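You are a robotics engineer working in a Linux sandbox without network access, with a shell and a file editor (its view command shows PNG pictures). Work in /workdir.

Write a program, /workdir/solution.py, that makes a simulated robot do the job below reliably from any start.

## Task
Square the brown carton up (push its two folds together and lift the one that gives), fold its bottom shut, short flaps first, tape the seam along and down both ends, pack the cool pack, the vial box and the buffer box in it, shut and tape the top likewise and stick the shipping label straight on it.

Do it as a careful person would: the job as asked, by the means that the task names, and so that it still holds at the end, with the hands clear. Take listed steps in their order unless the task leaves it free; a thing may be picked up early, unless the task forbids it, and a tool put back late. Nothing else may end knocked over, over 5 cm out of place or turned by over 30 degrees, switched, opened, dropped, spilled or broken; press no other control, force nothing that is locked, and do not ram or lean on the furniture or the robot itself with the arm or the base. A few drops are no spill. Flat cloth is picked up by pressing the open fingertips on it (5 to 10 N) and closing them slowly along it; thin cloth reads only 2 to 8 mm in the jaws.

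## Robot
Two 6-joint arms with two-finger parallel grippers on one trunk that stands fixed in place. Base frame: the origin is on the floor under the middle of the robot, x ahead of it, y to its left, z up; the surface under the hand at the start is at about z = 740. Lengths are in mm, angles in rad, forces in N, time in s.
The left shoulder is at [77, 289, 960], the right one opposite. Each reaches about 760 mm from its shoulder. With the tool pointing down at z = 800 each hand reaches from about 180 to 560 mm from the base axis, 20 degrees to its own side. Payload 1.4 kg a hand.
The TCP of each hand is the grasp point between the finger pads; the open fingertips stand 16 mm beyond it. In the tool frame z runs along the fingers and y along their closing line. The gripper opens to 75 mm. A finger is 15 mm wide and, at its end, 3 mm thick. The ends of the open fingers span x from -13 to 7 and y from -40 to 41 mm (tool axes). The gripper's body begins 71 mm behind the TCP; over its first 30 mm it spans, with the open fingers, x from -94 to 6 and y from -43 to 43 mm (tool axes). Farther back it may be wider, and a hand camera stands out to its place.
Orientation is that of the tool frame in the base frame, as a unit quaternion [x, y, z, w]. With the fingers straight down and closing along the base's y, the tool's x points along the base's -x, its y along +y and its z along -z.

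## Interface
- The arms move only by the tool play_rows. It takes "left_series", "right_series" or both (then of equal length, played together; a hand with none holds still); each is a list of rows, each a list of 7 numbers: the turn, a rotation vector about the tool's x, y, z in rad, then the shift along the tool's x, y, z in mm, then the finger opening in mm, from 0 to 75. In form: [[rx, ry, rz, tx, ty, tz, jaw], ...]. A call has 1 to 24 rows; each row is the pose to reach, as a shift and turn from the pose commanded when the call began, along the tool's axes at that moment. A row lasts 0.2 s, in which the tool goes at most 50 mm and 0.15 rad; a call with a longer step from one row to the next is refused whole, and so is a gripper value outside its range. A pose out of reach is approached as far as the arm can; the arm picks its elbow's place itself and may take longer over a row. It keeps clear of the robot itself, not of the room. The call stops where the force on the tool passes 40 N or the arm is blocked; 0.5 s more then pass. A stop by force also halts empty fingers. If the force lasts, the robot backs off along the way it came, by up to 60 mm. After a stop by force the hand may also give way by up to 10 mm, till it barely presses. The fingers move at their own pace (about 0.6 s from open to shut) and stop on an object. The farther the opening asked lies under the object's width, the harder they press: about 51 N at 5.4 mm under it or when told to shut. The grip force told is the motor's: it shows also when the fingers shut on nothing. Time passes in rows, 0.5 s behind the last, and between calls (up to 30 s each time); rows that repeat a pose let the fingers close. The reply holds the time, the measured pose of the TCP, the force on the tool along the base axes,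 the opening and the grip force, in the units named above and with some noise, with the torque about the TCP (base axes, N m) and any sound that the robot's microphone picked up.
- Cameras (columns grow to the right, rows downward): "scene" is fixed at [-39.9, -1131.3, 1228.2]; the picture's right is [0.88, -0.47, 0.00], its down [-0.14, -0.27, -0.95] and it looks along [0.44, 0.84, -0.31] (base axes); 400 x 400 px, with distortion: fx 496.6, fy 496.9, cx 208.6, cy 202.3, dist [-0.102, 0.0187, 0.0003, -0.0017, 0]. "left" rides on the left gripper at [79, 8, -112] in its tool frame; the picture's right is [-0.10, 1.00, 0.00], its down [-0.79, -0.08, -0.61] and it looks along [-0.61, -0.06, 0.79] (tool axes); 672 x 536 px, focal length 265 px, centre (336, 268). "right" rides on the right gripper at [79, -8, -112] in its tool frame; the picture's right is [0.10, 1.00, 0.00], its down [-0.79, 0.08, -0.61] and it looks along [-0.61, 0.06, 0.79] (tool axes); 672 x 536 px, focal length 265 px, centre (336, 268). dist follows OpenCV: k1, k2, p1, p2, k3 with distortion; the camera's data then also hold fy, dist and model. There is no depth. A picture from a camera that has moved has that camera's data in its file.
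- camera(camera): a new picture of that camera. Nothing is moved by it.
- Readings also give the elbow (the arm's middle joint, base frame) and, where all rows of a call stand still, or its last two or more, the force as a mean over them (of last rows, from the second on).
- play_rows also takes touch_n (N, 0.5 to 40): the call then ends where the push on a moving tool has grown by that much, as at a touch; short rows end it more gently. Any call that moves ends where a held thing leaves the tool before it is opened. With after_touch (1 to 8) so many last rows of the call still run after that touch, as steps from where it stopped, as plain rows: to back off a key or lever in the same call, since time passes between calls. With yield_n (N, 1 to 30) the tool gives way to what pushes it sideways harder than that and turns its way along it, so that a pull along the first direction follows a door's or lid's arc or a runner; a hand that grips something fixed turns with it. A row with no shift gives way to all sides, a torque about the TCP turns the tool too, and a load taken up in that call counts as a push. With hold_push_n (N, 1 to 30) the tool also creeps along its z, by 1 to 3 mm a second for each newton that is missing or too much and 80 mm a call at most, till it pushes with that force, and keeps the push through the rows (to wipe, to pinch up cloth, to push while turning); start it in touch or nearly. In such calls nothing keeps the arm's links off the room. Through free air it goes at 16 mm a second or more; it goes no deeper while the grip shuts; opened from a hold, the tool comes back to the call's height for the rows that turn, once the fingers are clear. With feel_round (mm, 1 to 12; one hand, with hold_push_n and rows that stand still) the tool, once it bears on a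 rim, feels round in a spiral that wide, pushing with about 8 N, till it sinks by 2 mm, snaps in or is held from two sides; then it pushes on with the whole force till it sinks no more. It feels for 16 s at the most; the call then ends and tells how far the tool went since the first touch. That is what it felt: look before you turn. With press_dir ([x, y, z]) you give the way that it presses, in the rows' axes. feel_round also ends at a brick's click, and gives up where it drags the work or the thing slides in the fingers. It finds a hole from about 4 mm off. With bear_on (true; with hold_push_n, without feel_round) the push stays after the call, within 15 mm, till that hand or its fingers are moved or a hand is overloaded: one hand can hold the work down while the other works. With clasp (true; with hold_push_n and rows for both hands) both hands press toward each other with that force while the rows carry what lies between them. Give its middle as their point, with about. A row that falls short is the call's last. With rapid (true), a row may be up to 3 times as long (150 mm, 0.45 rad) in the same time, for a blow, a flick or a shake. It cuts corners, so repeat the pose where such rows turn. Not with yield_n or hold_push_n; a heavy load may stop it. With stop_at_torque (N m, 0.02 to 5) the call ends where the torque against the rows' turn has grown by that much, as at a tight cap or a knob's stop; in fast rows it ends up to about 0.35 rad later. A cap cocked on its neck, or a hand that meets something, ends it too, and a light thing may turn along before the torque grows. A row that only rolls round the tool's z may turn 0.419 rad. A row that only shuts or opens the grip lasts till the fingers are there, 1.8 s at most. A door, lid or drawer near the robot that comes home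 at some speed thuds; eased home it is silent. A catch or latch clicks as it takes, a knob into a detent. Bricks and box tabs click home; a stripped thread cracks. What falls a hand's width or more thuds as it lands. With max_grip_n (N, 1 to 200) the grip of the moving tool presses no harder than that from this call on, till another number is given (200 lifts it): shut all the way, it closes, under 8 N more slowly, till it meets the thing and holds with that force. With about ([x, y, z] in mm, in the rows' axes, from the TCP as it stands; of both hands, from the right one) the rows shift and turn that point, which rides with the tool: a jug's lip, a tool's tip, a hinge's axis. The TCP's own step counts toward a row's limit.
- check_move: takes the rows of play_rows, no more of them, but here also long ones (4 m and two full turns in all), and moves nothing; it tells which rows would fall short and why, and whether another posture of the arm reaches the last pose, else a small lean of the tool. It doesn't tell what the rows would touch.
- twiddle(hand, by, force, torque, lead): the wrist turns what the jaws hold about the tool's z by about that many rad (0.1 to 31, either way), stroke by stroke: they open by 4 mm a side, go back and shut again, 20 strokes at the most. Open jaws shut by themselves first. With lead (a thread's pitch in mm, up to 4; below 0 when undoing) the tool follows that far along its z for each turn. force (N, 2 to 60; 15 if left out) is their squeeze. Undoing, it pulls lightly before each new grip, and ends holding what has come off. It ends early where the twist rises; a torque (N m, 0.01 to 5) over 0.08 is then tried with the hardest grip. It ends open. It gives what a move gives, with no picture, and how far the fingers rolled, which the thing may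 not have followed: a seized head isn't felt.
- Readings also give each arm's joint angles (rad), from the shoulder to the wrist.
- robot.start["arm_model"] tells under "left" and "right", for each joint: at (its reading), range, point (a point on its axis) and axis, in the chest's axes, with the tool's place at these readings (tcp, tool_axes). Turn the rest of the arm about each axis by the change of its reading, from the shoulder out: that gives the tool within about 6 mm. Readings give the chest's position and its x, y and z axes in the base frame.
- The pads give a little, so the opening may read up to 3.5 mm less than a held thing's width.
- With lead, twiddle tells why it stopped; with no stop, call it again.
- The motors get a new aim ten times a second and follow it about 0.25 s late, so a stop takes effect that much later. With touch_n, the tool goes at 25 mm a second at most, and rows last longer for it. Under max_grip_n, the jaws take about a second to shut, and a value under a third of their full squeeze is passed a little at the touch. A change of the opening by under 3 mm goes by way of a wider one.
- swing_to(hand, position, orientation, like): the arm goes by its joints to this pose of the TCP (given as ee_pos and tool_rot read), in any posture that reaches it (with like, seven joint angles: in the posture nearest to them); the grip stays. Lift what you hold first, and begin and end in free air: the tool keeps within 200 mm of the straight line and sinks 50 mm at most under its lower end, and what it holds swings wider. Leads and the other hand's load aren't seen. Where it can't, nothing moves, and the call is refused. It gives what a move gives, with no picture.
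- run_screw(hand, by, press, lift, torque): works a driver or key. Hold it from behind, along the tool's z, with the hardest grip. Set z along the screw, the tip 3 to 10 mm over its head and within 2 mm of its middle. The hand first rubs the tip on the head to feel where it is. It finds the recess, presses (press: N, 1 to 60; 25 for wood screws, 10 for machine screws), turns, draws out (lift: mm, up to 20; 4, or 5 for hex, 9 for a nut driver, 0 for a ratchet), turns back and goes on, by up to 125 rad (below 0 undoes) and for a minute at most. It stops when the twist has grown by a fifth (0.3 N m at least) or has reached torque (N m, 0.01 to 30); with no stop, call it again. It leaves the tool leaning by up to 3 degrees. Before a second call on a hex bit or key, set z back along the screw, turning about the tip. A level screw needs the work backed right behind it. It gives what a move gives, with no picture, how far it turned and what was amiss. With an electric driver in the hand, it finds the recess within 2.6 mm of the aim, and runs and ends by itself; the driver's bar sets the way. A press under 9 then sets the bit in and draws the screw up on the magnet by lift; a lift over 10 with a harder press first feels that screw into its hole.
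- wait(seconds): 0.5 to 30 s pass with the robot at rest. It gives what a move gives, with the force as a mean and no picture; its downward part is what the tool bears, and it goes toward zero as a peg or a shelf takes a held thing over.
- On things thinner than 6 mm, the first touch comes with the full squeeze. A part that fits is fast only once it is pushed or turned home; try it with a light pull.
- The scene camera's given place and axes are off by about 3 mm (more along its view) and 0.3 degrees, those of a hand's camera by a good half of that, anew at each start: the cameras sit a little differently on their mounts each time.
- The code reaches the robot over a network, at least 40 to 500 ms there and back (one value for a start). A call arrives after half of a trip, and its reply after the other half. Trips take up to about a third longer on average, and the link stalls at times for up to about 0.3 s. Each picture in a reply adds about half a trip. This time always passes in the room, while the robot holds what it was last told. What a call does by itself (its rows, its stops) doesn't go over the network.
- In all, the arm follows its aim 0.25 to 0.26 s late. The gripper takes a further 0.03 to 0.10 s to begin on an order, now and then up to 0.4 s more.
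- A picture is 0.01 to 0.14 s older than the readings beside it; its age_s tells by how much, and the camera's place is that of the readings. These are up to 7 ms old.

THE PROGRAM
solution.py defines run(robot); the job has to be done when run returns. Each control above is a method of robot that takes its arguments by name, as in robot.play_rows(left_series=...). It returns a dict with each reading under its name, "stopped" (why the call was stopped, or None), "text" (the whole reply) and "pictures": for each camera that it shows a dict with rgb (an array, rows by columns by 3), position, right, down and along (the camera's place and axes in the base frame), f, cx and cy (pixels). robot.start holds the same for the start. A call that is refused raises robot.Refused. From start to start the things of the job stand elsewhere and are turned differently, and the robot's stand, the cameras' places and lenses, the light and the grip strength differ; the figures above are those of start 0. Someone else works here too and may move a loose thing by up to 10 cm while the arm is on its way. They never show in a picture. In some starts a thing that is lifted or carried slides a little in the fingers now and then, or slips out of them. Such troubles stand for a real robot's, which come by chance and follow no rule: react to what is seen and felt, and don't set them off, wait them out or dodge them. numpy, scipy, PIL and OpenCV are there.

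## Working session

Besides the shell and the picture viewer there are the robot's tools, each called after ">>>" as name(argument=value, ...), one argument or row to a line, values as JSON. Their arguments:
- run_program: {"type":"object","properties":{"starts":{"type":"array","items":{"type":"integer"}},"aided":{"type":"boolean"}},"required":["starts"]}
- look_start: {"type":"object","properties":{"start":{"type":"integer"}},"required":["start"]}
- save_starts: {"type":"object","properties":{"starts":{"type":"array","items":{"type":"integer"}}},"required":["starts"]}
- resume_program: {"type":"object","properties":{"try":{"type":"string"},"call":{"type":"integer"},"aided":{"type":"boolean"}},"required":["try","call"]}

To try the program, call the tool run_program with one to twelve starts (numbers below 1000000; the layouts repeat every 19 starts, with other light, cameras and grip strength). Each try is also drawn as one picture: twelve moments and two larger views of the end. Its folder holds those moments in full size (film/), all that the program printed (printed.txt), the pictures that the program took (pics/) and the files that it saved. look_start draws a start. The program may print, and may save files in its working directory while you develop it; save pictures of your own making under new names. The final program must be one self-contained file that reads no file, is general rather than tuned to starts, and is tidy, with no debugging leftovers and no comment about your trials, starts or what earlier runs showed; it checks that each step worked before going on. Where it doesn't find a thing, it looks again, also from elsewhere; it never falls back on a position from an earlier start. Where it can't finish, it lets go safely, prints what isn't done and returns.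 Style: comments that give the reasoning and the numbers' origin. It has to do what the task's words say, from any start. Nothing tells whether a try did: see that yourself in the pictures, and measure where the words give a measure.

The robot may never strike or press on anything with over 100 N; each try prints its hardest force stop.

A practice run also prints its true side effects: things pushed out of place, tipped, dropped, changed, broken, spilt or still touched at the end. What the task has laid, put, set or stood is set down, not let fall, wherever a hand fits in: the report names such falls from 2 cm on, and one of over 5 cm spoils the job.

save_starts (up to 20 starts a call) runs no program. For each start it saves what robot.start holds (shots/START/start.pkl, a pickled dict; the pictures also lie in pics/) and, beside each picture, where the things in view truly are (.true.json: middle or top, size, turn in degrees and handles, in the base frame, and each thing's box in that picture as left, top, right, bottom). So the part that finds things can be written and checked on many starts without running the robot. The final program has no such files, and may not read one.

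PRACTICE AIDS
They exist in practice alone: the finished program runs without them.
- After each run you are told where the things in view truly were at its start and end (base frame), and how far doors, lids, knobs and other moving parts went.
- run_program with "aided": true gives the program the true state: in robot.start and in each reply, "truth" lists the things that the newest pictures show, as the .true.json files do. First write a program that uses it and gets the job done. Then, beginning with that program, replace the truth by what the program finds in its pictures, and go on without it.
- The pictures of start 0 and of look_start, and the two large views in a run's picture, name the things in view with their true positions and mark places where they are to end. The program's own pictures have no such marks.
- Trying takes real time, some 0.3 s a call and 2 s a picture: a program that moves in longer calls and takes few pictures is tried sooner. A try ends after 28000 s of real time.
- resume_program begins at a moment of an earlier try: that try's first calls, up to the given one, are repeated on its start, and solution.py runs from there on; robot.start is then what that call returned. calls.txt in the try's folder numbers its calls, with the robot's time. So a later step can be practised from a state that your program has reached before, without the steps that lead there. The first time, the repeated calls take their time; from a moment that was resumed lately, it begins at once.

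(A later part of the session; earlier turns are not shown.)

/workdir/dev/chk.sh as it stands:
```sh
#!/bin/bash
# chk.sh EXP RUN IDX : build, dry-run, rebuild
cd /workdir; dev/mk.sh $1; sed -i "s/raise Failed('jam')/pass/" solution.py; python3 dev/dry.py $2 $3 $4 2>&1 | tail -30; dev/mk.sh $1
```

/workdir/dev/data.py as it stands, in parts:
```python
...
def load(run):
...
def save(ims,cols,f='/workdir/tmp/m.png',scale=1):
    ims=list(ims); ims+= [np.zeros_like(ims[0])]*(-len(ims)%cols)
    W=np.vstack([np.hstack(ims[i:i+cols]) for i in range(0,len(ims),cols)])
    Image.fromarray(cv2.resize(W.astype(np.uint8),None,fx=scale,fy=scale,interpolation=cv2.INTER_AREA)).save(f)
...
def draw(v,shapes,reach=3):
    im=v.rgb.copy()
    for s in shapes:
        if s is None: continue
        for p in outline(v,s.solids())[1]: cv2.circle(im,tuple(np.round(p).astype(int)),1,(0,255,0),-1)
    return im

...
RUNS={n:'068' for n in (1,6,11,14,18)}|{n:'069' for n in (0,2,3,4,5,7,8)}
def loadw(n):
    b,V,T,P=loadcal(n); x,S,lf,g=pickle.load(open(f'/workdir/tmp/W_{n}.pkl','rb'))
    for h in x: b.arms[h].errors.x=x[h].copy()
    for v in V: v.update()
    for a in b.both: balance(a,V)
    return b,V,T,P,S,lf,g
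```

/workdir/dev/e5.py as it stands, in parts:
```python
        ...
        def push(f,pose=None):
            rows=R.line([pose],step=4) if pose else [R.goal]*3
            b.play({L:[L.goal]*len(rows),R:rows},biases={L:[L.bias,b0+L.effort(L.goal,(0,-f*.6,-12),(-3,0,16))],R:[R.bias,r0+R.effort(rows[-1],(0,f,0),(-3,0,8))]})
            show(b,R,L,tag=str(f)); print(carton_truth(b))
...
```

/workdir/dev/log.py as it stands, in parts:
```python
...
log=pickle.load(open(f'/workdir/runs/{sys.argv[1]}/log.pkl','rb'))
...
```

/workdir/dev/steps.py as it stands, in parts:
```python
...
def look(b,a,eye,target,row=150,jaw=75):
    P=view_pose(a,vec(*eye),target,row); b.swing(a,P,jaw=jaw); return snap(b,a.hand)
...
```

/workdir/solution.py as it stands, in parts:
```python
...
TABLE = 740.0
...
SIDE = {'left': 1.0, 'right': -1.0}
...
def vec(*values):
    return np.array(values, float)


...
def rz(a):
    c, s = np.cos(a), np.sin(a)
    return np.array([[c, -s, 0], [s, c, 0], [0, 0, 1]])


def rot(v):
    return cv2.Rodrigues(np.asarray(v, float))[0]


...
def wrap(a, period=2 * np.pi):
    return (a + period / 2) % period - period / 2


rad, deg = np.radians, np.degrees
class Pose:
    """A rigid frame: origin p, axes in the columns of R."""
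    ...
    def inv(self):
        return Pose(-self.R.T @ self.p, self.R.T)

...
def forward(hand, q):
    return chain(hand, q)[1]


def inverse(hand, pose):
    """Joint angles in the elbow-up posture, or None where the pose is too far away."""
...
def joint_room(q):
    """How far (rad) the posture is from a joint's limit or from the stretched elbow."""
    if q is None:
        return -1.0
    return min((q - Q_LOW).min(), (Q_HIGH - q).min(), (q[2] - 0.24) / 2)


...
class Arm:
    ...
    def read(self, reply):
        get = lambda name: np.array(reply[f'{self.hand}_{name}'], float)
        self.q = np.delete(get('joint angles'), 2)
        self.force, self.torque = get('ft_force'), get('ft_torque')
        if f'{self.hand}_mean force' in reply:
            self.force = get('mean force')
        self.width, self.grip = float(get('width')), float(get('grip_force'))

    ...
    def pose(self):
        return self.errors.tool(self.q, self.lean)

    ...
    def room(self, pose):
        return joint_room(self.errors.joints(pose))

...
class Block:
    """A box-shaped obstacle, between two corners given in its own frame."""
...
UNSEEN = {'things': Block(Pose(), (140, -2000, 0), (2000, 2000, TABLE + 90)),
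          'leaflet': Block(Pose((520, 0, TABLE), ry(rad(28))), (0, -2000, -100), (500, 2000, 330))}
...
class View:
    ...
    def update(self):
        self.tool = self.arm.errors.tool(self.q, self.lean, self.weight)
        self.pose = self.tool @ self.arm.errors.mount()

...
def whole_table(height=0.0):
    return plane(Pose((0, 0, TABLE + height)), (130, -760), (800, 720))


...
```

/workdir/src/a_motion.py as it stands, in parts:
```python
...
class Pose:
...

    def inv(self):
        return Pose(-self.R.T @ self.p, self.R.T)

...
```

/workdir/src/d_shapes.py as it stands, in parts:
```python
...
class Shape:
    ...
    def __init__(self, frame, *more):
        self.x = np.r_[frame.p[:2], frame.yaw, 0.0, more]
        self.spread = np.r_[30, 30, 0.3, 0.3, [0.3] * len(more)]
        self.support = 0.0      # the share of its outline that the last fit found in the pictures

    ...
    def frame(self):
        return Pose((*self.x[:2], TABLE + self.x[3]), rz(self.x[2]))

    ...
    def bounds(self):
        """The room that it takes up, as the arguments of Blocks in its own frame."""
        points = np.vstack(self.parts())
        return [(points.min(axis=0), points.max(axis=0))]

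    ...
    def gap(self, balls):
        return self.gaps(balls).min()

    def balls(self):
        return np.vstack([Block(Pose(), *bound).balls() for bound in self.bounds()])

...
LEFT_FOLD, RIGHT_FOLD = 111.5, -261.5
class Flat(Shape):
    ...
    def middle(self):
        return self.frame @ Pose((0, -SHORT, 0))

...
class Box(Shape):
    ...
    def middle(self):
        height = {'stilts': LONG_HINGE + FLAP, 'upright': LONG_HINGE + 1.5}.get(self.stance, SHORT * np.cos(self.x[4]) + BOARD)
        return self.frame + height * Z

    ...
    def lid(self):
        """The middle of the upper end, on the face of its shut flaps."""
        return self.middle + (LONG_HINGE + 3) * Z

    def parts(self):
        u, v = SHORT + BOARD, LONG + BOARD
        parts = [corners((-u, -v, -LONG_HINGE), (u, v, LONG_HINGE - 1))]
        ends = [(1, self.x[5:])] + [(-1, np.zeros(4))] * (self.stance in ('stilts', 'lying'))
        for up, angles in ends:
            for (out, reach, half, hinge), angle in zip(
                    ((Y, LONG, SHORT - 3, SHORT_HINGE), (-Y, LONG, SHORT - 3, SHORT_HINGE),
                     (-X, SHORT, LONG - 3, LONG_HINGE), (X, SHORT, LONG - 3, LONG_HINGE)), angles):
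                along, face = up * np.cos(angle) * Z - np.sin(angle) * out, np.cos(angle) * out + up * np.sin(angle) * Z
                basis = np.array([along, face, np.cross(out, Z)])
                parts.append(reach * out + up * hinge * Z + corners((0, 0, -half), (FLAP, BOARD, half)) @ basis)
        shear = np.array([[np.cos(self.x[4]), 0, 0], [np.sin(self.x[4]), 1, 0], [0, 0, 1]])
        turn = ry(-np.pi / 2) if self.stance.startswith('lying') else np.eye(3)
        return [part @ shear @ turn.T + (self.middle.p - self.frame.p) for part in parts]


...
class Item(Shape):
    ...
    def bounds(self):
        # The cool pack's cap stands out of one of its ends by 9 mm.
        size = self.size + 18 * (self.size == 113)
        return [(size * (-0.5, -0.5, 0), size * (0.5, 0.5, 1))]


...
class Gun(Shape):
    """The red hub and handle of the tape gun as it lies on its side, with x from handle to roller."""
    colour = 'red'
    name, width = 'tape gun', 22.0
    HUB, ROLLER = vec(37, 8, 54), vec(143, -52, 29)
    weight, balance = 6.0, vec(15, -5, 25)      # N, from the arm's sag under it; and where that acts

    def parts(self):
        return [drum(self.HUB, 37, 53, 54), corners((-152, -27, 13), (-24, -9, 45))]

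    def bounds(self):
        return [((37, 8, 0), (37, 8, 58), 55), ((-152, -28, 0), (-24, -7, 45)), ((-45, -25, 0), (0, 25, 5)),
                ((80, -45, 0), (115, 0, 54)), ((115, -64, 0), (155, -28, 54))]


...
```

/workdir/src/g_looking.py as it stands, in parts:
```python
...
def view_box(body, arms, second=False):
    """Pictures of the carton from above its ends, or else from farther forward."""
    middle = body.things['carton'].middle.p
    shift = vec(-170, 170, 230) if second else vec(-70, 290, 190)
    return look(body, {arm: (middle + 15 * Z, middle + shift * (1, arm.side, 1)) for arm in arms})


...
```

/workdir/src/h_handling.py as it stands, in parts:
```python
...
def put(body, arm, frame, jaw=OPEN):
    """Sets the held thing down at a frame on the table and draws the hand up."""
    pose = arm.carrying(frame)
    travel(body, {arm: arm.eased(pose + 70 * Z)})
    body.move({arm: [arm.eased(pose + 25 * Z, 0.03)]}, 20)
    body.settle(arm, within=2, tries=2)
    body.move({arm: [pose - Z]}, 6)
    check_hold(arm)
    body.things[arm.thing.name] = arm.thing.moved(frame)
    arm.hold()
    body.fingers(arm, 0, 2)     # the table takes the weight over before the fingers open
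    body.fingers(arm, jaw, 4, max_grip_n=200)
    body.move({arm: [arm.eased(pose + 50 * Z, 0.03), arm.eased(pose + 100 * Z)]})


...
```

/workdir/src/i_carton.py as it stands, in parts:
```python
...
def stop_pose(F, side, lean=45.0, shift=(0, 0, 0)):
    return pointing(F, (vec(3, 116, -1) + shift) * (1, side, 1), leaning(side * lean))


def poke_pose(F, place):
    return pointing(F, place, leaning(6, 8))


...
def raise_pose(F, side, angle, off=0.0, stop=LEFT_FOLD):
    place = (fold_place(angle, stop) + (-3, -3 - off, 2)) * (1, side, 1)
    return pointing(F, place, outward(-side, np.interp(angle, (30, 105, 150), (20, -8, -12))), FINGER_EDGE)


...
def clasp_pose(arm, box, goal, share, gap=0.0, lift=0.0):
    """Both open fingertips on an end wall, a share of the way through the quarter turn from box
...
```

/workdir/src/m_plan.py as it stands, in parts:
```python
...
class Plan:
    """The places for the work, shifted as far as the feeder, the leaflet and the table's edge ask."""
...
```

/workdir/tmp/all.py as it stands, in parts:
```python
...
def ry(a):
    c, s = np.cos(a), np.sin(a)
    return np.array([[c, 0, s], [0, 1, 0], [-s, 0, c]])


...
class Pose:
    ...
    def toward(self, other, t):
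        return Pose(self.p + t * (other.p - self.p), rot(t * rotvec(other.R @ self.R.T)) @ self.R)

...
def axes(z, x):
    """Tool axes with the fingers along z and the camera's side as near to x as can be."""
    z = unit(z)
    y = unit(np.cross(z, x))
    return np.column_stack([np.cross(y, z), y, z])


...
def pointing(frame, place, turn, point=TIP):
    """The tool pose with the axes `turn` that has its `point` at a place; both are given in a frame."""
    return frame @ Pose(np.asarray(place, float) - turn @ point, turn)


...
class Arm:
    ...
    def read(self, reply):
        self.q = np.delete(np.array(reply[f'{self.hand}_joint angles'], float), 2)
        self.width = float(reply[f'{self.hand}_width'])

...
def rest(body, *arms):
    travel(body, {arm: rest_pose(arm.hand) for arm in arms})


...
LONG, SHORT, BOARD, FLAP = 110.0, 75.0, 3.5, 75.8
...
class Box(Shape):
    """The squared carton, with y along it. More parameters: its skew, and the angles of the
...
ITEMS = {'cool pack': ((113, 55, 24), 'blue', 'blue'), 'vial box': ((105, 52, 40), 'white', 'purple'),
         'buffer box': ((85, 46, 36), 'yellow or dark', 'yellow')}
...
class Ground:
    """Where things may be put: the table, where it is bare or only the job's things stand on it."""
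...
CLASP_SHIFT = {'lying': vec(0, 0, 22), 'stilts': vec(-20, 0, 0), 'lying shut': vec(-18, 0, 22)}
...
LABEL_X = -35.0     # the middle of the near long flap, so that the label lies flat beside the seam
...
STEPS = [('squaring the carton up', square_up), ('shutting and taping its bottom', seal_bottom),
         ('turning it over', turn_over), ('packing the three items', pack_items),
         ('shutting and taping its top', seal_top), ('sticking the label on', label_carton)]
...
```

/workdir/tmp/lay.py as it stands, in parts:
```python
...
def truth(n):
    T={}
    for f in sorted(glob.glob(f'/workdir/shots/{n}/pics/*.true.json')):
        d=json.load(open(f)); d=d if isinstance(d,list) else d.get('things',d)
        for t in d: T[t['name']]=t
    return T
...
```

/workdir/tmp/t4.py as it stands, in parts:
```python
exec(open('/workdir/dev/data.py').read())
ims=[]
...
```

```bash
cd /workdir; python3 - <<'E'
def sub(f,a,b):
    s=open(f).read(); assert s.count(a)==1,(f,a,s.count(a)); open(f,'w').write(s.replace(a,b))
sub('src/d_shapes.py',"part @ shear @ turn.T +","part @ (turn @ shear).T +")
E
mkdir -p old/dev_v1; mv dev/e[0-9]*.py dev/an*.py dev/exp_cal.py dev/steps.py dev/dry.py dev/kin*.py dev/hand.py dev/log.py dev/chk.sh old/dev_v1/; cp dev/devlib.py dev/mk.sh dev/lib.py old/dev_v1/
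cat > dev/harness.py <<'E'


# ================================================================ DEV HARNESS
import pickle, os, sys, time, glob, types, traceback
np.set_printoptions(precision=1,suppress=True,linewidth=200)
_m=sys.modules['sol']=types.ModuleType('sol')
for _k,_v in list(globals().items()):
    if isinstance(_v,type) and _v.__module__==Pose.__module__ and _k!='Pose' and _v.__module__!='builtins' or _k in('Shape','Flat','Box','Item','Gun','Label','Block','Ground','Plan','Arm','ArmErrors','View'): _v.__module__='sol'; setattr(_m,_k,_v)
Pose.__module__='sol'; _m.Pose=Pose
D=types.SimpleNamespace(n=0,t=0,truth={},fresh={},views=[],states={},step=0,body=None,plan=None,log=None,depth=0,calls=[],stop=None)
def note(*a):
    if D.log: print(f'#{D.n} t{D.t:.0f}','  '*D.depth,*a,file=D.log,flush=True)
class Spy:
    def __init__(s,robot): s.r=robot; s.start=robot.start; s.Refused=robot.Refused; s.see(robot.start)
    def see(s,r):
        D.t=r.get('t',D.t)
        for t in r.get('truth') or []: D.truth[t['name']]=t; D.fresh[t['name']]=D.n
        if 'left_joint angles' in r: D.key=(round(r['t'],1),*r['left_joint angles'])
        else: D.key=None
    def __getattr__(s,name):
        def f(**k):
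            r=getattr(s.r,name)(**k); D.n+=1; s.see(r)
            if name!='camera':
                D.calls.append((D.n,{a:b for a,b in r.items() if a not in('pictures','truth','text')},{a.hand:(a.goal.copy(),a.push.copy()) for a in D.body.both}))
                if r.get('heard'): note('heard',r['heard'])
                if r.get('stopped'): note('STOPPED',r['stopped'])
            return r
        return f
def keep():
    b=D.body
    if D.key and D.plan and not any(a.push.any() for a in b.both):
        D.states[D.key]=pickle.dumps(dict(n=D.n,step=D.step,arms=b.arms,things=b.things,plan={k:v for k,v in vars(D.plan).items() if k not in('ground','zone')},truth=D.truth))
def dump():
    pickle.dump(D.states,open('states.pkl','wb')); pickle.dump(D.views,open('views.pkl','wb')); pickle.dump(D.calls,open('calls.pkl','wb'))
    if D.plan: pickle.dump((D.plan.ground.room.astype(np.float16),D.plan.zone),open('plan.pkl','wb'))
def tpose(t,z=None): return Pose((*t['centre'][:2],t['centre'][2] if z is None else z),rz(rad(t.get('yaw',0))))
def flat_truth(T):
    if 'brown carton' in T: t=T['brown carton']; return Pose((*t['centre'][:2],TABLE),rz(rad(t['yaw']+90)))
    for k,off in (('left',35),('back',-150),('right',-185)):
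        w=T.get(f'brown carton {k} wall')
        if w: Q=rz(np.arctan2(-w['axis'][1],-w['axis'][0])); return Pose(vec(*w['centre'][:2],TABLE)-Q@(0,off,0),Q)
def off(s,T=None):
    T=T or D.truth
    if s is None: return 'none'
    o='%s %.1f° s%.2f'%(s.frame.p[:2],deg(s.frame.yaw),s.support)
    try:
        if isinstance(s,Box):
            o=s.stance+' '+o+' sk %.1f fl %s'%(deg(s.x[4]),deg(s.x[5:]).round())
            l,r=(vec(*T[f'brown carton {k} wall']['centre']) for k in('left','right')); d=l-r
            o+=' | err %s %.1f° walls %s'%(s.middle.p-(l+r)/2,deg(wrap(s.frame.yaw-np.arctan2(d[1],d[0])+np.pi/2,np.pi)),T['brown carton left wall']['now'])
            for e in('bottom','top'): o+=' '+e[0]+' '+','.join('%d'%T[f'brown carton {k} {e} flap']['now'] for k in('left','right','front','back'))
            return o
        if isinstance(s,Flat): F,per=flat_truth(T),2*np.pi
        elif isinstance(s,Gun): F,per=tpose(T['red tape gun']),2*np.pi
        elif isinstance(s,Label): F,per=tpose(T['shipping label'])@Pose(R=rz(np.pi/2)),np.pi
        else: F,per=tpose(T[s.name]),np.pi
        return o+' | err %s %.1f°'%(s.frame.p[:2]-F.p[:2],deg(wrap(s.frame.yaw-F.yaw,per)))
    except (KeyError,AttributeError): return o
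def brief(x):
    if isinstance(x,Arm): return x.hand
    if isinstance(x,Pose): return '%s@%.0f'%(x.p.round(),deg(x.yaw))
    if isinstance(x,Shape): return off(x)
    if isinstance(x,(str,bool,int,float,np.bool_)): return str(x)
    if isinstance(x,np.ndarray) and x.size<8: return str(x)
    if isinstance(x,tuple) and x and isinstance(x[0],Shape): return off(x[0])
    return ''
def traced(name,args=True,save=False):
    f=globals()[name]
    def g(*a,**k):
        if save: keep()
        if args: note('>',name,*[brief(x) for x in a if not isinstance(x,Shape)])
        if D.stop==name: raise SystemExit
        D.depth+=1; n=D.n
        try: r=f(*a,**k)
        finally: D.depth-=1
        if brief(r): note('=',name,*([] if args else [x for x in a if isinstance(x,str)]+[f'(from {n})']),brief(r))
        return r
    globals()[name]=g
for _k in 'pick put haul drag push_folds_together raise_walls bend_again tip steer fold_short_flaps fold_long_flaps hold_down tape_half lay_in peel stick smooth search let_go review'.split(): traced(_k,save=True)
for _k in 'refind measure taped_halves seen_inside stuck_label'.split(): traced(_k,False,True)
_gauge=gauge_gun
def gauge_gun(b):
    g=b.right.grasp; _gauge(b); t=D.truth.get('red tape gun')
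    note('gauge',(g.inv()@b.right.grasp).p,t and ((b.right.pose@b.right.grasp).inv()@t['centre']-(0,0,29),t['tilt']),b.right.width)
_snap=snap_view
def snap_view(body,arm):
    v=_snap(body,arm); D.views.append(dict(n=D.n,hand=arm.hand,f=v.f,q=v.q,lean=v.lean,weight=v.weight,hidden=np.packbits(v.hidden),x=arm.errors.x,white=arm.white,truth={k:t for k,t in D.truth.items() if D.fresh.get(k)==D.n},things=pickle.dumps(body.things))); return v
_attempt=attempt
def attempt(body,step,*a):
    def traced_step(*a):
        try: return step(*a)
        except (Failed,body.robot.Refused) as e: note('FAILED',e,' < '.join(f'{f.name}:{f.lineno}' for f in traceback.extract_tb(e.__traceback__)[::-1] if f.name not in('g','traced_step'))); raise
    D.step=step.__name__; note('STEP',D.step); keep()
    if D.stop==D.step: raise SystemExit
    r=_attempt(body,traced_step,*a)
    if D.step=='survey' and r[0]:
        D.plan=r[1]; note('places',D.plan.places['stilts'].p)
        for k,s in body.things.items():
            if isinstance(s,Shape): note(k,off(s))
    dump(); return r
_run=run; _Body=Body; _survey=survey
def resume(robot,body):
    for f in sorted(glob.glob('/workdir/runs/*/states.pkl'),key=os.path.getmtime,reverse=True):
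        try: S=pickle.load(open(f,'rb'))
        except Exception: continue
        if D.key in S: break
    else: raise RuntimeError('no state')
    S=pickle.loads(S[D.key]); D.n=S['n']; D.truth=S['truth']|D.truth
    for h,a in body.arms.items(): vars(a).update(vars(S['arms'][h]))
    body.things=S['things']; plan=Plan.__new__(Plan); vars(plan).update(S['plan']); plan.ground=Ground.__new__(Ground); plan.ground.grid=whole_table()
    room,plan.zone=pickle.load(open(f.replace('states','plan'),'rb')); plan.ground.room=room.astype(float); D.plan=plan
    return S['step']
def run(robot):
    global Body,survey
    D.log=open('log.txt','w'); spy=Spy(robot); t0=time.time(); body=D.body=_Body(spy); Body=lambda r:body
    try:
        if D.t>0:
            step=resume(robot,body); names=[s.__name__ for _,s in STEPS]
            if 'custom' in globals(): return custom(body,D.plan)
            del STEPS[:names.index(step) if step in names else len(names)]
            def survey(body): return D.plan
        _run(spy)
    except SystemExit: print('dev stop')
    except Exception: traceback.print_exc(); note(traceback.format_exc())
    finally: keep(); dump(); note('end real %.0f cpu %.0f'%(time.time()-t0,time.process_time()))
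E
cat > dev/mk.sh <<'E'
#!/bin/bash
cd /workdir; cat src/*.py dev/harness.py $1 > solution.py; python3 -m py_compile solution.py
E
cat > dev/lib.py <<'E'
import glob
exec(''.join(open(f).read() for f in sorted(glob.glob('/workdir/src/*.py')))+open('/workdir/dev/harness.py').read())
E
cat > dev/dry.py <<'E'
"""dry.py LAYOUTS: the whole job on an ideal robot with ideal sight"""
exec(open('/workdir/dev/data.py').read())
import __main__
class Fake:
    class Refused(Exception): pass
    def __init__(s,start):
        s.d={k:v for k,v in start.items() if k not in('pictures','call','truth')}; s.d['stopped']=None; s.start=dict(s.d); s.d['t']=0
        s.P={h:forward(h,np.delete(s.d[h+'_joint angles'],2)) for h in SIDE}; s.low=9
    def put(s,h,P):
        q=inverse(h,P); assert joint_room(q)>-0.01,(h,P.p); s.P[h]=P; s.d[h+'_joint angles']=np.insert(q,2,0).tolist()
        if joint_room(q)<.03: note('tight',h,P.p,'%.3f'%joint_room(q))
    def play_rows(s,**k):
        for h in SIDE:
            rows=k.get(h+'_series')
            if rows is None: continue
            assert 1<=len(rows)<=24; P0=last=s.P[h]
            for r in rows:
                P=P0@Pose(r[3:6],rot(r[:3])); g=last.gap(P); assert g[0]<=50 and g[1]<=.15 and 0<=r[6]<=75,(g,r); s.put(h,P); last=P
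            a=D.body.arms[h]; near=[t for t in D.body.things.values() if hasattr(t,'width') and t.gap(np.r_[last.p-12*Z,0][None])<12]
            s.d[h+'_width']=max(rows[-1][6],a.thing.width if a.thing else near[0].width if near else 0); m=len(rows)
        s.d['t']+=.2*m+.8; return dict(s.d)
    def swing_to(s,hand,position,orientation,like=None): s.put(hand,Pose(position,Rotation.from_quat(orientation).as_matrix())); return dict(s.d)
def snap_view(b,a): return None
def nearest(*a): return []
def refind(b,name,*a): return b.things[name]
def measure(b,*g):
    b.things['carton']=box=g[0]; view_box(b,b.both); box.x[2]=wrap(box.x[2],np.pi); return box,[]
def gauge_gun(b): pass
def seen_inside(b,name,arm):
    box=b.things['carton']; assert look(b,{arm:(box.middle.p,box.frame@(-15,30*arm.side,370))}); return True
tapes=iter([(0,1),(1,0),(1,1)]*2)
def taped_halves(b,v): return next(tapes)
labels=iter([0,1])
def stuck_label(b): box=measure(b,b.things['carton'])[0]; return box.lid@Pose((LABEL_X,0,0),rz(np.pi/2)) if next(labels) else None
_pft=push_folds_together
def push_folds_together(b,F):
    try: _pft(b,F)
    except Failed as e:
        if 'give' not in str(e): raise
    return LEFT_FOLD
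def dump(): pass
def keep(): pass
ims=[]
exec(open('/workdir/tmp/draw.py').read())
for n in map(int,sys.argv[1:]):
    x,S,lf,g=pickle.load(open(f'/workdir/tmp/W_{n}.pkl','rb')); start=pickle.load(open(f'/workdir/runs/{RUNS[n]}_start{n}/log.pkl','rb'))[0]
    tapes=iter([(0,1),(1,0),(1,1)]*2); labels=iter([0,1]); im=ground_image(g); t0=time.time()
    def survey(b):
        for h in x: b.arms[h].errors.x=x[h].copy()
        b.things={{'flat':'carton','gun':'tape gun'}.get(k,k):s for k,s in S.items()}|{'leaflet':lf or UNSEEN['leaflet']}
        for k,s in b.things.items(): drawthing(im,k,s,1)
        rest(b,*b.both); return Plan(b,g)
    _mr=make_room
    def make_room(b,p):
        _mr(b,p)
        for k,s in b.things.items(): drawthing(im,k,s,3)
        for q in px(p.zone[:,:3]): im[q[1],q[0]]=(0,160,0)
    D.n=0; D.log=open(f'/workdir/tmp/dry_{n}.txt','w'); spy=Spy(Fake(start)); body=D.body=_Body(spy); Body=lambda r:body
    print(n,end=' '); _run(spy); make_room=_mr; print('   sim %.0f calls %d cpu %.0f'%(D.t,D.n,time.time()-t0),D.plan.places['stilts'].p); cv2.putText(im,str(n),(5,20),0,.7,(0,0,0),2); ims.append(im)
save(ims,min(3,len(ims)),scale=.75)
E
cat > tmp/draw.py <<'E'
def px(p): p=np.asarray(p); return np.c_[(680-p[...,1])/2,(800-p[...,0])/2].astype(np.int32)
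COL={'carton':(170,120,60),'cool pack':(0,120,255),'vial box':(150,0,200),'buffer box':(220,200,0),'tape gun':(255,0,0),'label':(0,0,0)}
def drawthing(im,k,s,th=1):
    if k=='leaflet': cv2.polylines(im,[px(np.array([s.frame@(s.low[0],y,0) for y in (s.low[1],s.high[1])]))],False,(0,160,0),3)
    else:
        for bd in s.bounds(): cv2.polylines(im,[cv2.convexHull(px(Block(s.frame,*bd).balls()[:,:3]))],True,COL[k],th)
def ground_image(g):
    im=np.full((350,760,3),150,np.uint8); r=(g.room>0)[::-1,::-1]; im[:r.shape[0],:r.shape[1]][r]=255
    return im[:,20:720].copy()
E
timeout 550 python3 dev/dry.py 7; cat tmp/dry_7.txt | cut -c1-170
```

```text
7 #0 t0  STEP survey
#1 t3  places [388.   0. 740.]
#1 t3  carton [412.9  76.4] -0.3° s0.99
#1 t3  tape gun [ 434.4 -349.6] 10.0° s0.99
#1 t3  label [ 594.8 -224.9] -0.3° s0.97
#1 t3  cool pack [562.  382.7] 156.9° s0.53
#1 t3  vial box [369.3 262.3] 177.6° s0.82
#1 t3  buffer box [500.8 256.2] 132.5° s0.78
#1 t3  STEP square_up
#1 t3  > drag  [378. -10. 740.]@0
#10 t21  > pick  tape gun right [-76. -18.  28.]@180 60.0
#21 t38  = pick True
#21 t38  > put  right [ 415. -448.  740.]@70 60.0Traceback (most recent call last):
  File "/workdir/dev/dry.py", line 59, in <module>
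    print(n,end=' '); _run(spy); make_room=_mr; print('   sim %.0f calls %d cpu %.0f'%(D.t,D.n,time.time()-t0),D.plan.places['stilts'].p); cv2.putText(im,str(n),(5,20),0,.7,(0,0,0),2); ims.append(im)
                      ~~~~^^^^^
  File "<string>", line 2483, in run
  File "<string>", line 2584, in attempt
  File "<string>", line 2467, in attempt
  File "<string>", line 2580, in traced_step
  File "<string>", line 2386, in square_up
  File "/workdir/dev/dry.py", line 55, in make_room
    _mr(b,p)
    ~~~^^^^^
  File "<string>", line 2345, in make_room
  File "<string>", line 2308, in station_gun
  File "<string>", line 2563, in g
  File "<string>", line 1449, in put
TypeError: unsupported operand type(s) for -: 'Pose' and 'float'
```

```bash
cd /workdir; cat > dev/sub.py <<'E'
def sub(f,a,b):
    f='/workdir/'+f; s=open(f).read(); assert s.count(a)==1,(f,a,s.count(a)); open(f,'w').write(s.replace(a,b))
E
python3 - <<'E'
exec(open('dev/sub.py').read())
sub('src/h_handling.py',"[pose - Z]","[pose + -Z]")
E
timeout 550 python3 dev/dry.py 7; cat tmp/dry_7.txt | cut -c1-170 | tail -n +9
```

```text
7 #1 t3  STEP square_up
#1 t3  > drag  [378. -10. 740.]@0
#10 t21  > pick  tape gun right [-76. -18.  28.]@180 60.0
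#21 t38  = pick True
#21 t38  > put  right [ 415. -448.  740.]@70 60.0Traceback (most recent call last):
  File "/workdir/dev/dry.py", line 59, in <module>
    print(n,end=' '); _run(spy); make_room=_mr; print('   sim %.0f calls %d cpu %.0f'%(D.t,D.n,time.time()-t0),D.plan.places['stilts'].p); cv2.putText(im,str(n),(5,20),0,.7,(0,0,0),2); ims.append(im)
                      ~~~~^^^^^
  File "<string>", line 2483, in run
  File "<string>", line 2584, in attempt
  File "<string>", line 2467, in attempt
  File "<string>", line 2580, in traced_step
  File "<string>", line 2386, in square_up
  File "/workdir/dev/dry.py", line 55, in make_room
    _mr(b,p)
    ~~~^^^^^
  File "<string>", line 2346, in make_room
  File "<string>", line 2325, in clear_one
  File "<string>", line 2325, in <genexpr>
  File "<string>", line 2269, in park
  File "<string>", line 1986, in item_grips
  File "<string>", line 1986, in <genexpr>
  File "<string>", line 1972, in item_jaw
AttributeError: 'Item' object has no attribute 'width'
```

```bash
cd /workdir; python3 - <<'E'
exec(open('dev/sub.py').read())
sub('dev/dry.py',"    tapes=iter([(0,1),(1,0),(1,1)]*2); labels","    for k in ITEMS: S[k]=Item(S[k].frame,k)\n    tapes=iter([(0,1),(1,0),(1,1)]*2); labels")
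sub('src/a_motion.py','''    def inv(self):''','''    def __sub__(self, shift):
        return Pose(self.p - shift, self.R)

    def inv(self):''')
sub('src/h_handling.py',"[pose + -Z]","[pose - Z]")
E
timeout 550 python3 dev/dry.py 7; cat tmp/dry_7.txt | cut -c1-170 | tail -n +9
```

```text
7 Trouble: the right arm does not reach [378.  35. 852.]
The carton is packed, taped and labelled.
   sim 1201 calls 541 cpu 71 [388.   0. 740.]
#1 t3  STEP square_up
#1 t3  > drag  [378. -10. 740.]@0
#10 t21  > pick  tape gun right [-76. -18.  28.]@180 60.0
#21 t38  = pick True
#21 t38  > put  right [ 415. -448.  740.]@70 60.0
#29 t51  > pick  vial box left [ 0.  0. 42.]@0 72.0 25
#40 t68  = pick True
#40 t68  > put  left [298. 340. 740.]@90 72.0
#48 t83  > pick  buffer box left [ 0.  0. 32.]@0 66.0 25
#59 t100  = pick True
#59 t100  > put  left [562. 256. 740.]@90 66.0
#67 t112  > haul   cool pack
#76 t132  = haul True
#76 t132  > review 
#82 t152  > push_folds_together  [378.  65. 740.]@-0
#97 t179  = push_folds_together 93.42515389752023
#97 t179  > raise_walls  [378.  65. 740.]@-0 1 111.5 15 150
#103 t198  FAILED the right arm does not reach [378.  35. 852.] reach:291 < press:440 < raise_walls:1624 < square_up:2393
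#103 t198  > let_go 
#108 t210  STEP seal_bottom
#108 t210  > tip 
#120 t241  > fold_short_flaps  152
#130 t263  > fold_long_flaps  False
#146 t291  > tape_half 
#146 t291    > pick  tape gun right [-38. -18.  28.]@0 60.0
#159 t317    = pick True
#172 t353    > put  right [ 415. -448.  740.]@70 60.0
#182 t375  > steer  [388.   0. 740.] 2.0943951023931953 [78.5 38.   0. ] [1. 0. 0.]
#191 t400  > steer  [388.   0. 740.] 1.0471975511965979 [-25.  113.5   0. ] [0. 1. 0.]
#201 t422  > hold_down 
#207 t433  > tape_half 
#207 t433    > pick  tape gun right [-38. -18.  28.]@0 60.0
#219 t457    = pick True
#232 t493    > put  right [ 415. -448.  740.]@70 60.0
#242 t515  STEP turn_over
#243 t516  > tip 
#253 t545  > tip 
#263 t574  STEP pack_items
#265 t579  > pick  cool pack left [ 0.  0. 27.]@0 75.0 25
#276 t597  = pick True
#276 t597  > lay_in  left
#289 t634  > pick  vial box left [ 0.  0. 42.]@180 72.0 25
#300 t653  = pick True
#300 t653  > lay_in  left
#314 t696  > pick  buffer box left [ 0.  0. 32.]@180 66.0 25
#326 t716  = pick True
#326 t716  > lay_in  left
#337 t744  STEP seal_top
#339 t751  > fold_short_flaps  103
#349 t770  > fold_long_flaps  True
#379 t832  > tape_half 
#379 t832    > pick  tape gun right [-38. -18.  28.]@0 60.0
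#392 t859    = pick True
#405 t894    > put  right [ 415. -448.  740.]@70 60.0
#415 t916  > steer  [373.  20. 740.] 2.0943951023931953 [78.5 38.   0. ] [1. 0. 0.]
#424 t941  > steer  [373.  20. 740.] 1.0471975511965979 [-25.  113.5   0. ] [0. 1. 0.]
#434 t963  > hold_down 
#440 t974  > tape_half 
#440 t974    > pick  tape gun right [-38. -18.  28.]@0 60.0
#452 t998    = pick True
#465 t1034    > put  right [ 415. -448.  740.]@70 60.0
#475 t1055  STEP label_carton
#477 t1059  > peel 
#491 t1091  > stick 
#509 t1130  > smooth  [338.  20. 846.]@90
#518 t1156  STEP return_gun
#520 t1162  > pick  tape gun right [-76. -18.  28.]@180 60.0
#531 t1181  = pick True
#531 t1181  > put  right [ 434. -350.  740.]@10 60.0
#540 t1198  STEP g
#540 t1198  > let_go 
```

```bash
cd /workdir; cat > tmp/t1.py <<'E'
exec(open('/workdir/dev/lib.py').read())
for fx,fy in ((378,65),(415,75),(378,0),(378,30),(400,30),(378,-10)):
    F=Pose((fx,fy,TABLE))
    print(fx,fy,[ '%.2f'%joint_room(inverse('right',raise_pose(F,1,a))) for a in (15,40,70,90,105,120,135,150)], 'stop',['%.2f'%joint_room(inverse('left',stop_pose(F,1,l,s))) for l,s in((45,(0,0,0)),(50,(0,80,50)),(30,(0,130,140)))],'poke','%.2f'%joint_room(inverse('right',poke_pose(F,(3,-280,1)))))
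F=Pose((378,30,TABLE))
for a in (105,120,135,150): print(inverse('right',raise_pose(F,1,a)))
E
python3 tmp/t1.py; grep -n "drag\|square" old/dev_v1/e2[0-9].py old/dev_v1/e3[0-9].py | head
```

```text
378 65 ['0.71', '0.83', '0.55', '0.34', '0.16', '0.03', '-1.00', '-1.00'] stop ['0.75', '0.62', '0.37'] poke 0.89
415 75 ['0.72', '0.77', '0.47', '0.23', '-0.03', '-1.00', '-1.00', '-1.00'] stop ['0.73', '0.50', '0.29'] poke 0.79
378 0 ['0.50', '0.63', '0.58', '0.43', '0.31', '0.26', '0.23', '0.20'] stop ['0.76', '0.67', '0.50'] poke 0.92
378 30 ['0.60', '0.72', '0.57', '0.40', '0.25', '0.18', '0.11', '0.02'] stop ['0.75', '0.68', '0.44'] poke 0.91
400 30 ['0.59', '0.71', '0.53', '0.36', '0.20', '0.11', '0.00', '-1.00'] stop ['0.75', '0.68', '0.41'] poke 0.86
378 -10 ['0.46', '0.60', '0.58', '0.44', '0.33', '0.29', '0.26', '0.25'] stop ['0.77', '0.67', '0.52'] poke 0.93
[ 0.7  0.7  1.2  1.3  1.7 -0.8]
[ 0.8  0.9  1.   1.4  1.7 -0.8]
[ 0.9  1.   0.8  1.4  1.7 -0.7]
[ 0.9  1.2  0.6  1.5  1.7 -0.7]
```

```bash
cd /workdir; cat > tmp/t1.py <<'E'
exec(open('/workdir/dev/lib.py').read())
def rooms(F,W):
    r=lambda h,p:joint_room(inverse(h,p))
    a=min(r('right',raise_pose(F,1,a)) for a in (15,40,70,90,105,120,135,150))
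    s=min([r('left',stop_pose(F,1,l,s)) for l,s in((45,(0,0,0)),(50,(0,80,50)),(30,(0,130,140)))]+[r('right',poke_pose(F,(3,-280,1)))])
    box,goal=Box(F,'lying'),Box(W,'stilts'); arms=[types.SimpleNamespace(hand=h,side=SIDE[h]) for h in SIDE]
    c=min(r(a.hand,clasp_pose(a,box,goal,sh,g,l)) for a in arms for sh,g,l in((0,30,90),(0,22,0),(0,0,0),(0,0,22),(.25,0,22),(.5,0,22),(.75,0,22),(1,0,22),(1,22,0)))
    return a,s,c
for yaw in (0,-10,-20,10):
    print('yaw',yaw)
    for x in (300,320,340,360,380,400):
        print(x,*['%d:%.2f/%.2f/%.2f '%(y,*rooms(Pose((x,y,TABLE),rz(rad(yaw))),Pose((388,0,TABLE)))) for y in (-40,-10,10,30,50)])
x,S,lf,g=pickle.load(open('/workdir/tmp/W_14.pkl','rb')); print(S['label'].x)
E
python3 tmp/t1.py
```

```text
yaw 0
300 -40:0.32/0.60/-0.18  -10:0.40/0.60/-0.10  10:0.35/0.56/-0.10  30:0.28/0.52/-0.16  50:0.20/0.47/-0.19 
320 -40:0.34/0.65/-0.05  -10:0.37/0.59/0.03  10:0.31/0.55/0.03  30:0.24/0.51/-0.03  50:0.14/0.46/-0.07 
340 -40:0.35/0.63/0.06  -10:0.34/0.57/0.14  10:0.27/0.53/0.14  30:0.19/0.49/0.08  50:0.07/0.45/0.04 
360 -40:0.36/0.60/0.15  -10:0.29/0.55/0.19  10:0.22/0.51/0.19  30:0.12/0.47/0.17  50:-0.08/0.43/0.14 
380 -40:0.34/0.57/0.19  -10:0.24/0.52/0.19  10:0.15/0.48/0.19  30:0.01/0.44/0.19  50:-1.00/0.40/0.19 
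400 -40:0.29/0.54/0.19  -10:0.17/0.49/0.19  10:0.05/0.45/0.19  30:-1.00/0.41/0.19  50:-1.00/0.37/0.19 
yaw -10
300 -40:0.39/0.42/-0.49  -10:0.36/0.43/-0.70  10:0.31/0.43/-0.75  30:0.24/0.39/-0.78  50:0.15/0.36/-0.75 
320 -40:0.41/0.49/-0.29  -10:0.33/0.44/-0.47  10:0.27/0.40/-0.51  30:0.19/0.36/-0.54  50:0.08/0.33/-0.54 
340 -40:0.37/0.45/-0.14  -10:0.29/0.40/-0.29  10:0.22/0.37/-0.33  30:0.13/0.33/-0.36  50:-0.02/0.29/-0.36 
360 -40:0.34/0.41/-0.02  -10:0.24/0.36/-0.14  10:0.16/0.32/-0.19  30:0.04/0.29/-0.21  50:-1.00/0.25/-0.22 
380 -40:0.29/0.36/0.08  -10:0.18/0.31/-0.03  10:0.07/0.27/-0.07  30:-1.00/0.24/-0.09  50:-1.00/0.20/-0.11 
400 -40:0.22/0.30/0.17  -10:0.09/0.25/0.07  10:-1.00/0.22/0.03  30:-1.00/0.18/0.01  50:-1.00/0.14/-0.00 
yaw -20
300 -40:0.17/0.25/-2.78  -10:0.15/0.27/-2.77  10:0.15/0.27/-1.61  30:0.15/0.24/-1.45  50:0.12/0.21/-1.23 
320 -40:0.24/0.29/-1.22  -10:0.22/0.25/-1.33  10:0.22/0.22/-1.28  30:0.15/0.19/-1.16  50:0.04/0.15/-1.00 
340 -40:0.32/0.23/-0.88  -10:0.25/0.19/-0.99  10:0.18/0.16/-0.97  30:0.08/0.13/-0.89  50:-0.15/0.09/-0.79 
360 -40:0.30/0.15/-0.61  -10:0.19/0.11/-0.71  10:0.10/0.08/-0.71  30:-0.05/0.05/-0.67  50:-1.00/0.02/-0.60 
380 -40:0.24/0.05/-0.41  -10:0.12/0.01/-0.50  10:-0.01/-0.02/-0.51  30:-1.00/-0.05/-0.49  50:-1.00/-0.09/-0.44 
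400 -40:0.17/-0.11/-0.26  -10:0.00/-0.16/-0.33  10:-1.00/-0.21/-0.35  30:-1.00/-1.00/-0.34  50:-1.00/-1.00/-0.31 
yaw 10
300 -40:0.18/0.43/-0.77  -10:0.29/0.47/-0.75  10:0.36/0.47/-0.70  30:0.33/0.48/-0.59  50:0.25/0.50/-0.36 
320 -40:0.19/0.51/-0.55  -10:0.29/0.56/-0.51  10:0.36/0.56/-0.47  30:0.30/0.57/-0.37  50:0.21/0.57/-0.19 
340 -40:0.20/0.60/-0.36  -10:0.29/0.64/-0.33  10:0.32/0.65/-0.29  30:0.25/0.61/-0.20  50:0.15/0.57/-0.06 
360 -40:0.20/0.68/-0.22  -10:0.29/0.67/-0.19  10:0.29/0.66/-0.14  30:0.20/0.61/-0.07  50:0.07/0.57/0.04 
380 -40:0.21/0.68/-0.10  -10:0.29/0.67/-0.07  10:0.23/0.65/-0.03  30:0.12/0.60/0.04  50:-1.00/0.56/0.13 
400 -40:0.21/0.68/0.01  -10:0.25/0.67/0.03  10:0.16/0.63/0.07  30:-0.01/0.59/0.13  50:-1.00/0.55/0.19 
[ 492.1 -215.6   -0.4    0.7]
```

```bash
cd /workdir; cat > tmp/t1.py <<'E'
exec(open('/workdir/dev/lib.py').read())
def cp(arm, box, goal, share, gap, lift, a0, beta):
    angle = share * np.pi / 2
    between = box.frame.toward(goal.frame, share)
    height = (box.middle.p[2] - TABLE) * np.cos(angle) + (goal.middle.p[2] - TABLE) * np.sin(angle) + lift
    wrist = ry(angle + rad(a0)) @ (0, arm.side * np.cos(rad(beta)), np.sin(rad(beta)))
    place = ry(angle) @ CLASP_SHIFT[box.stance] + (0, arm.side * (LONG + BOARD + gap), height)
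    return pointing(between, place, axes(-wrist, -arm.side * Y), vec(-9, 0, 16))
arms=[types.SimpleNamespace(hand=h,side=SIDE[h]) for h in SIDE]
np.set_printoptions(precision=2)
box,goal=Box(Pose((378,-10,TABLE)),'lying'),Box(Pose((388,0,TABLE)),'stilts')
for sh in (0,.25,.5,.75,1): print(sh,inverse('left',cp(arms[0],box,goal,sh,0,0,-56,32)))
for x,yaw in ((378,0),(378,-10),(340,0),(340,-10),(320,0),(378,-20)):
    box=Box(Pose((x,10,TABLE),rz(rad(yaw))),'lying')
    for a in arms:
        best=[]
        for a0 in range(-80,-29,5):
            for b0 in (20,26,32,40,48,56):
                for b1 in (20,26,32,40,48,56):
                    r=min(joint_room(inverse(a.hand,cp(a,box,goal,sh,g,l,a0,b0+(b1-b0)*sh))) for sh,g,l in((0,22,0),(0,0,0),(0,0,22),(.25,0,22),(.5,0,22),(.75,0,22),(1,0,22),(1,22,0)))
                    best.append((round(r,2),a0,b0,b1))
        print(x,yaw,a.hand,[(float(r),*k) for r,*k in sorted(best)[::-1][:3]],'b32',[(float(r),*k) for r,*k in sorted(b for b in best if b[2]==b[3]==32)[-1:]],'b40',[(float(r),*k) for r,*k in sorted(b for b in best if b[2]==b[3]==40)[-1:]], inverse(a.hand,cp(a,box,goal,0,22,0,-56,32)))
E
python3 tmp/t1.py
```

```text
0 [ 0.09  0.67  2.65 -1.23  0.63  1.65]
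0.25 [ 0.07  0.35  2.46 -0.35  0.6   1.68]
0.5 [0.06 0.38 2.16 0.32 0.57 1.67]
0.75 [0.04 0.58 1.86 0.84 0.55 1.65]
1 [0.03 0.86 1.57 1.26 0.54 1.63]
378 0 left [(0.31, -60, 26, 26), (0.31, -60, 26, 20), (0.27, -60, 26, 32)] b32 [(0.26, -60, 32, 32)] b40 [(0.21, -60, 40, 40)] [-0.07  0.63  2.64 -1.03  0.5   1.49]
378 0 right [(0.25, -60, 20, 32), (0.25, -60, 20, 26), (0.25, -60, 20, 20)] b32 [(0.19, -60, 32, 32)] b40 [(0.16, -60, 40, 40)] [ 0.01  0.65  2.65 -1.14  0.56  1.58]
378 -10 left [(0.4, -65, 40, 26), (0.38, -65, 40, 32), (0.33, -65, 40, 40)] b32 [(0.31, -65, 32, 32)] b40 [(0.33, -65, 40, 40)] [-0.07  0.64  2.35 -0.48  0.38  1.19]
378 -10 right [(0.13, -50, 40, 20), (0.12, -50, 40, 26), (0.09, -50, 48, 26)] b32 [(0.08, -50, 32, 32)] b40 [(0.01, -50, 40, 40)] [ 0.07  0.74  2.86 -1.59  0.78  1.77]
340 0 left [(0.24, -55, 32, 20), (0.24, -55, 26, 20), (0.23, -55, 20, 20)] b32 [(0.18, -55, 32, 32)] b40 [(0.12, -55, 40, 40)] [-0.08  0.61  2.79 -1.15  0.49  1.47]
340 0 right [(0.21, -55, 20, 26), (0.21, -55, 20, 20), (0.19, -55, 26, 26)] b32 [(0.17, -55, 32, 32)] b40 [(0.12, -55, 40, 40)] [ 0.01  0.65  2.8  -1.29  0.56  1.58]
340 -10 left [(0.31, -60, 40, 26), (0.31, -60, 40, 20), (0.31, -60, 32, 26)] b32 [(0.3, -65, 32, 32)] b40 [(0.27, -65, 40, 40)] [-0.08  0.58  2.51 -0.56  0.37  1.16]
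340 -10 right [(0.02, -45, 32, 26), (0.02, -45, 32, 20), (0.01, -45, 40, 26)] b32 [(-0.02, -45, 32, 32)] b40 [(-0.05, -50, 40, 40)] [ 0.09  0.85  3.   -1.85  0.79  1.78]
320 0 left [(0.23, -55, 26, 20), (0.22, -55, 20, 20), (0.21, -55, 26, 26)] b32 [(0.16, -55, 32, 32)] b40 [(0.08, -55, 40, 40)] [-0.09  0.61  2.86 -1.22  0.49  1.46]
320 0 right [(0.15, -50, 32, 20), (0.15, -50, 26, 20), (0.15, -50, 20, 20)] b32 [(0.08, -50, 32, 32)] b40 [(0.05, -55, 40, 40)] [ 0.01  0.66  2.88 -1.38  0.56  1.58]
378 -20 left [(0.42, -70, 48, 32), (0.41, -70, 48, 26), (0.4, -65, 56, 26)] b32 [(0.25, -60, 32, 32)] b40 [(0.33, -65, 40, 40)] [-0.05  0.76  1.97  0.16  0.31  0.78]
378 -20 right [(-0.05, -45, 40, 32), (-0.05, -45, 40, 26), (-0.05, -45, 40, 20)] b32 [(-0.11, -40, 32, 32)] b40 [(-0.1, -45, 40, 40)] [ 0.24  0.96  3.02 -2.06  1.09  1.93]
```

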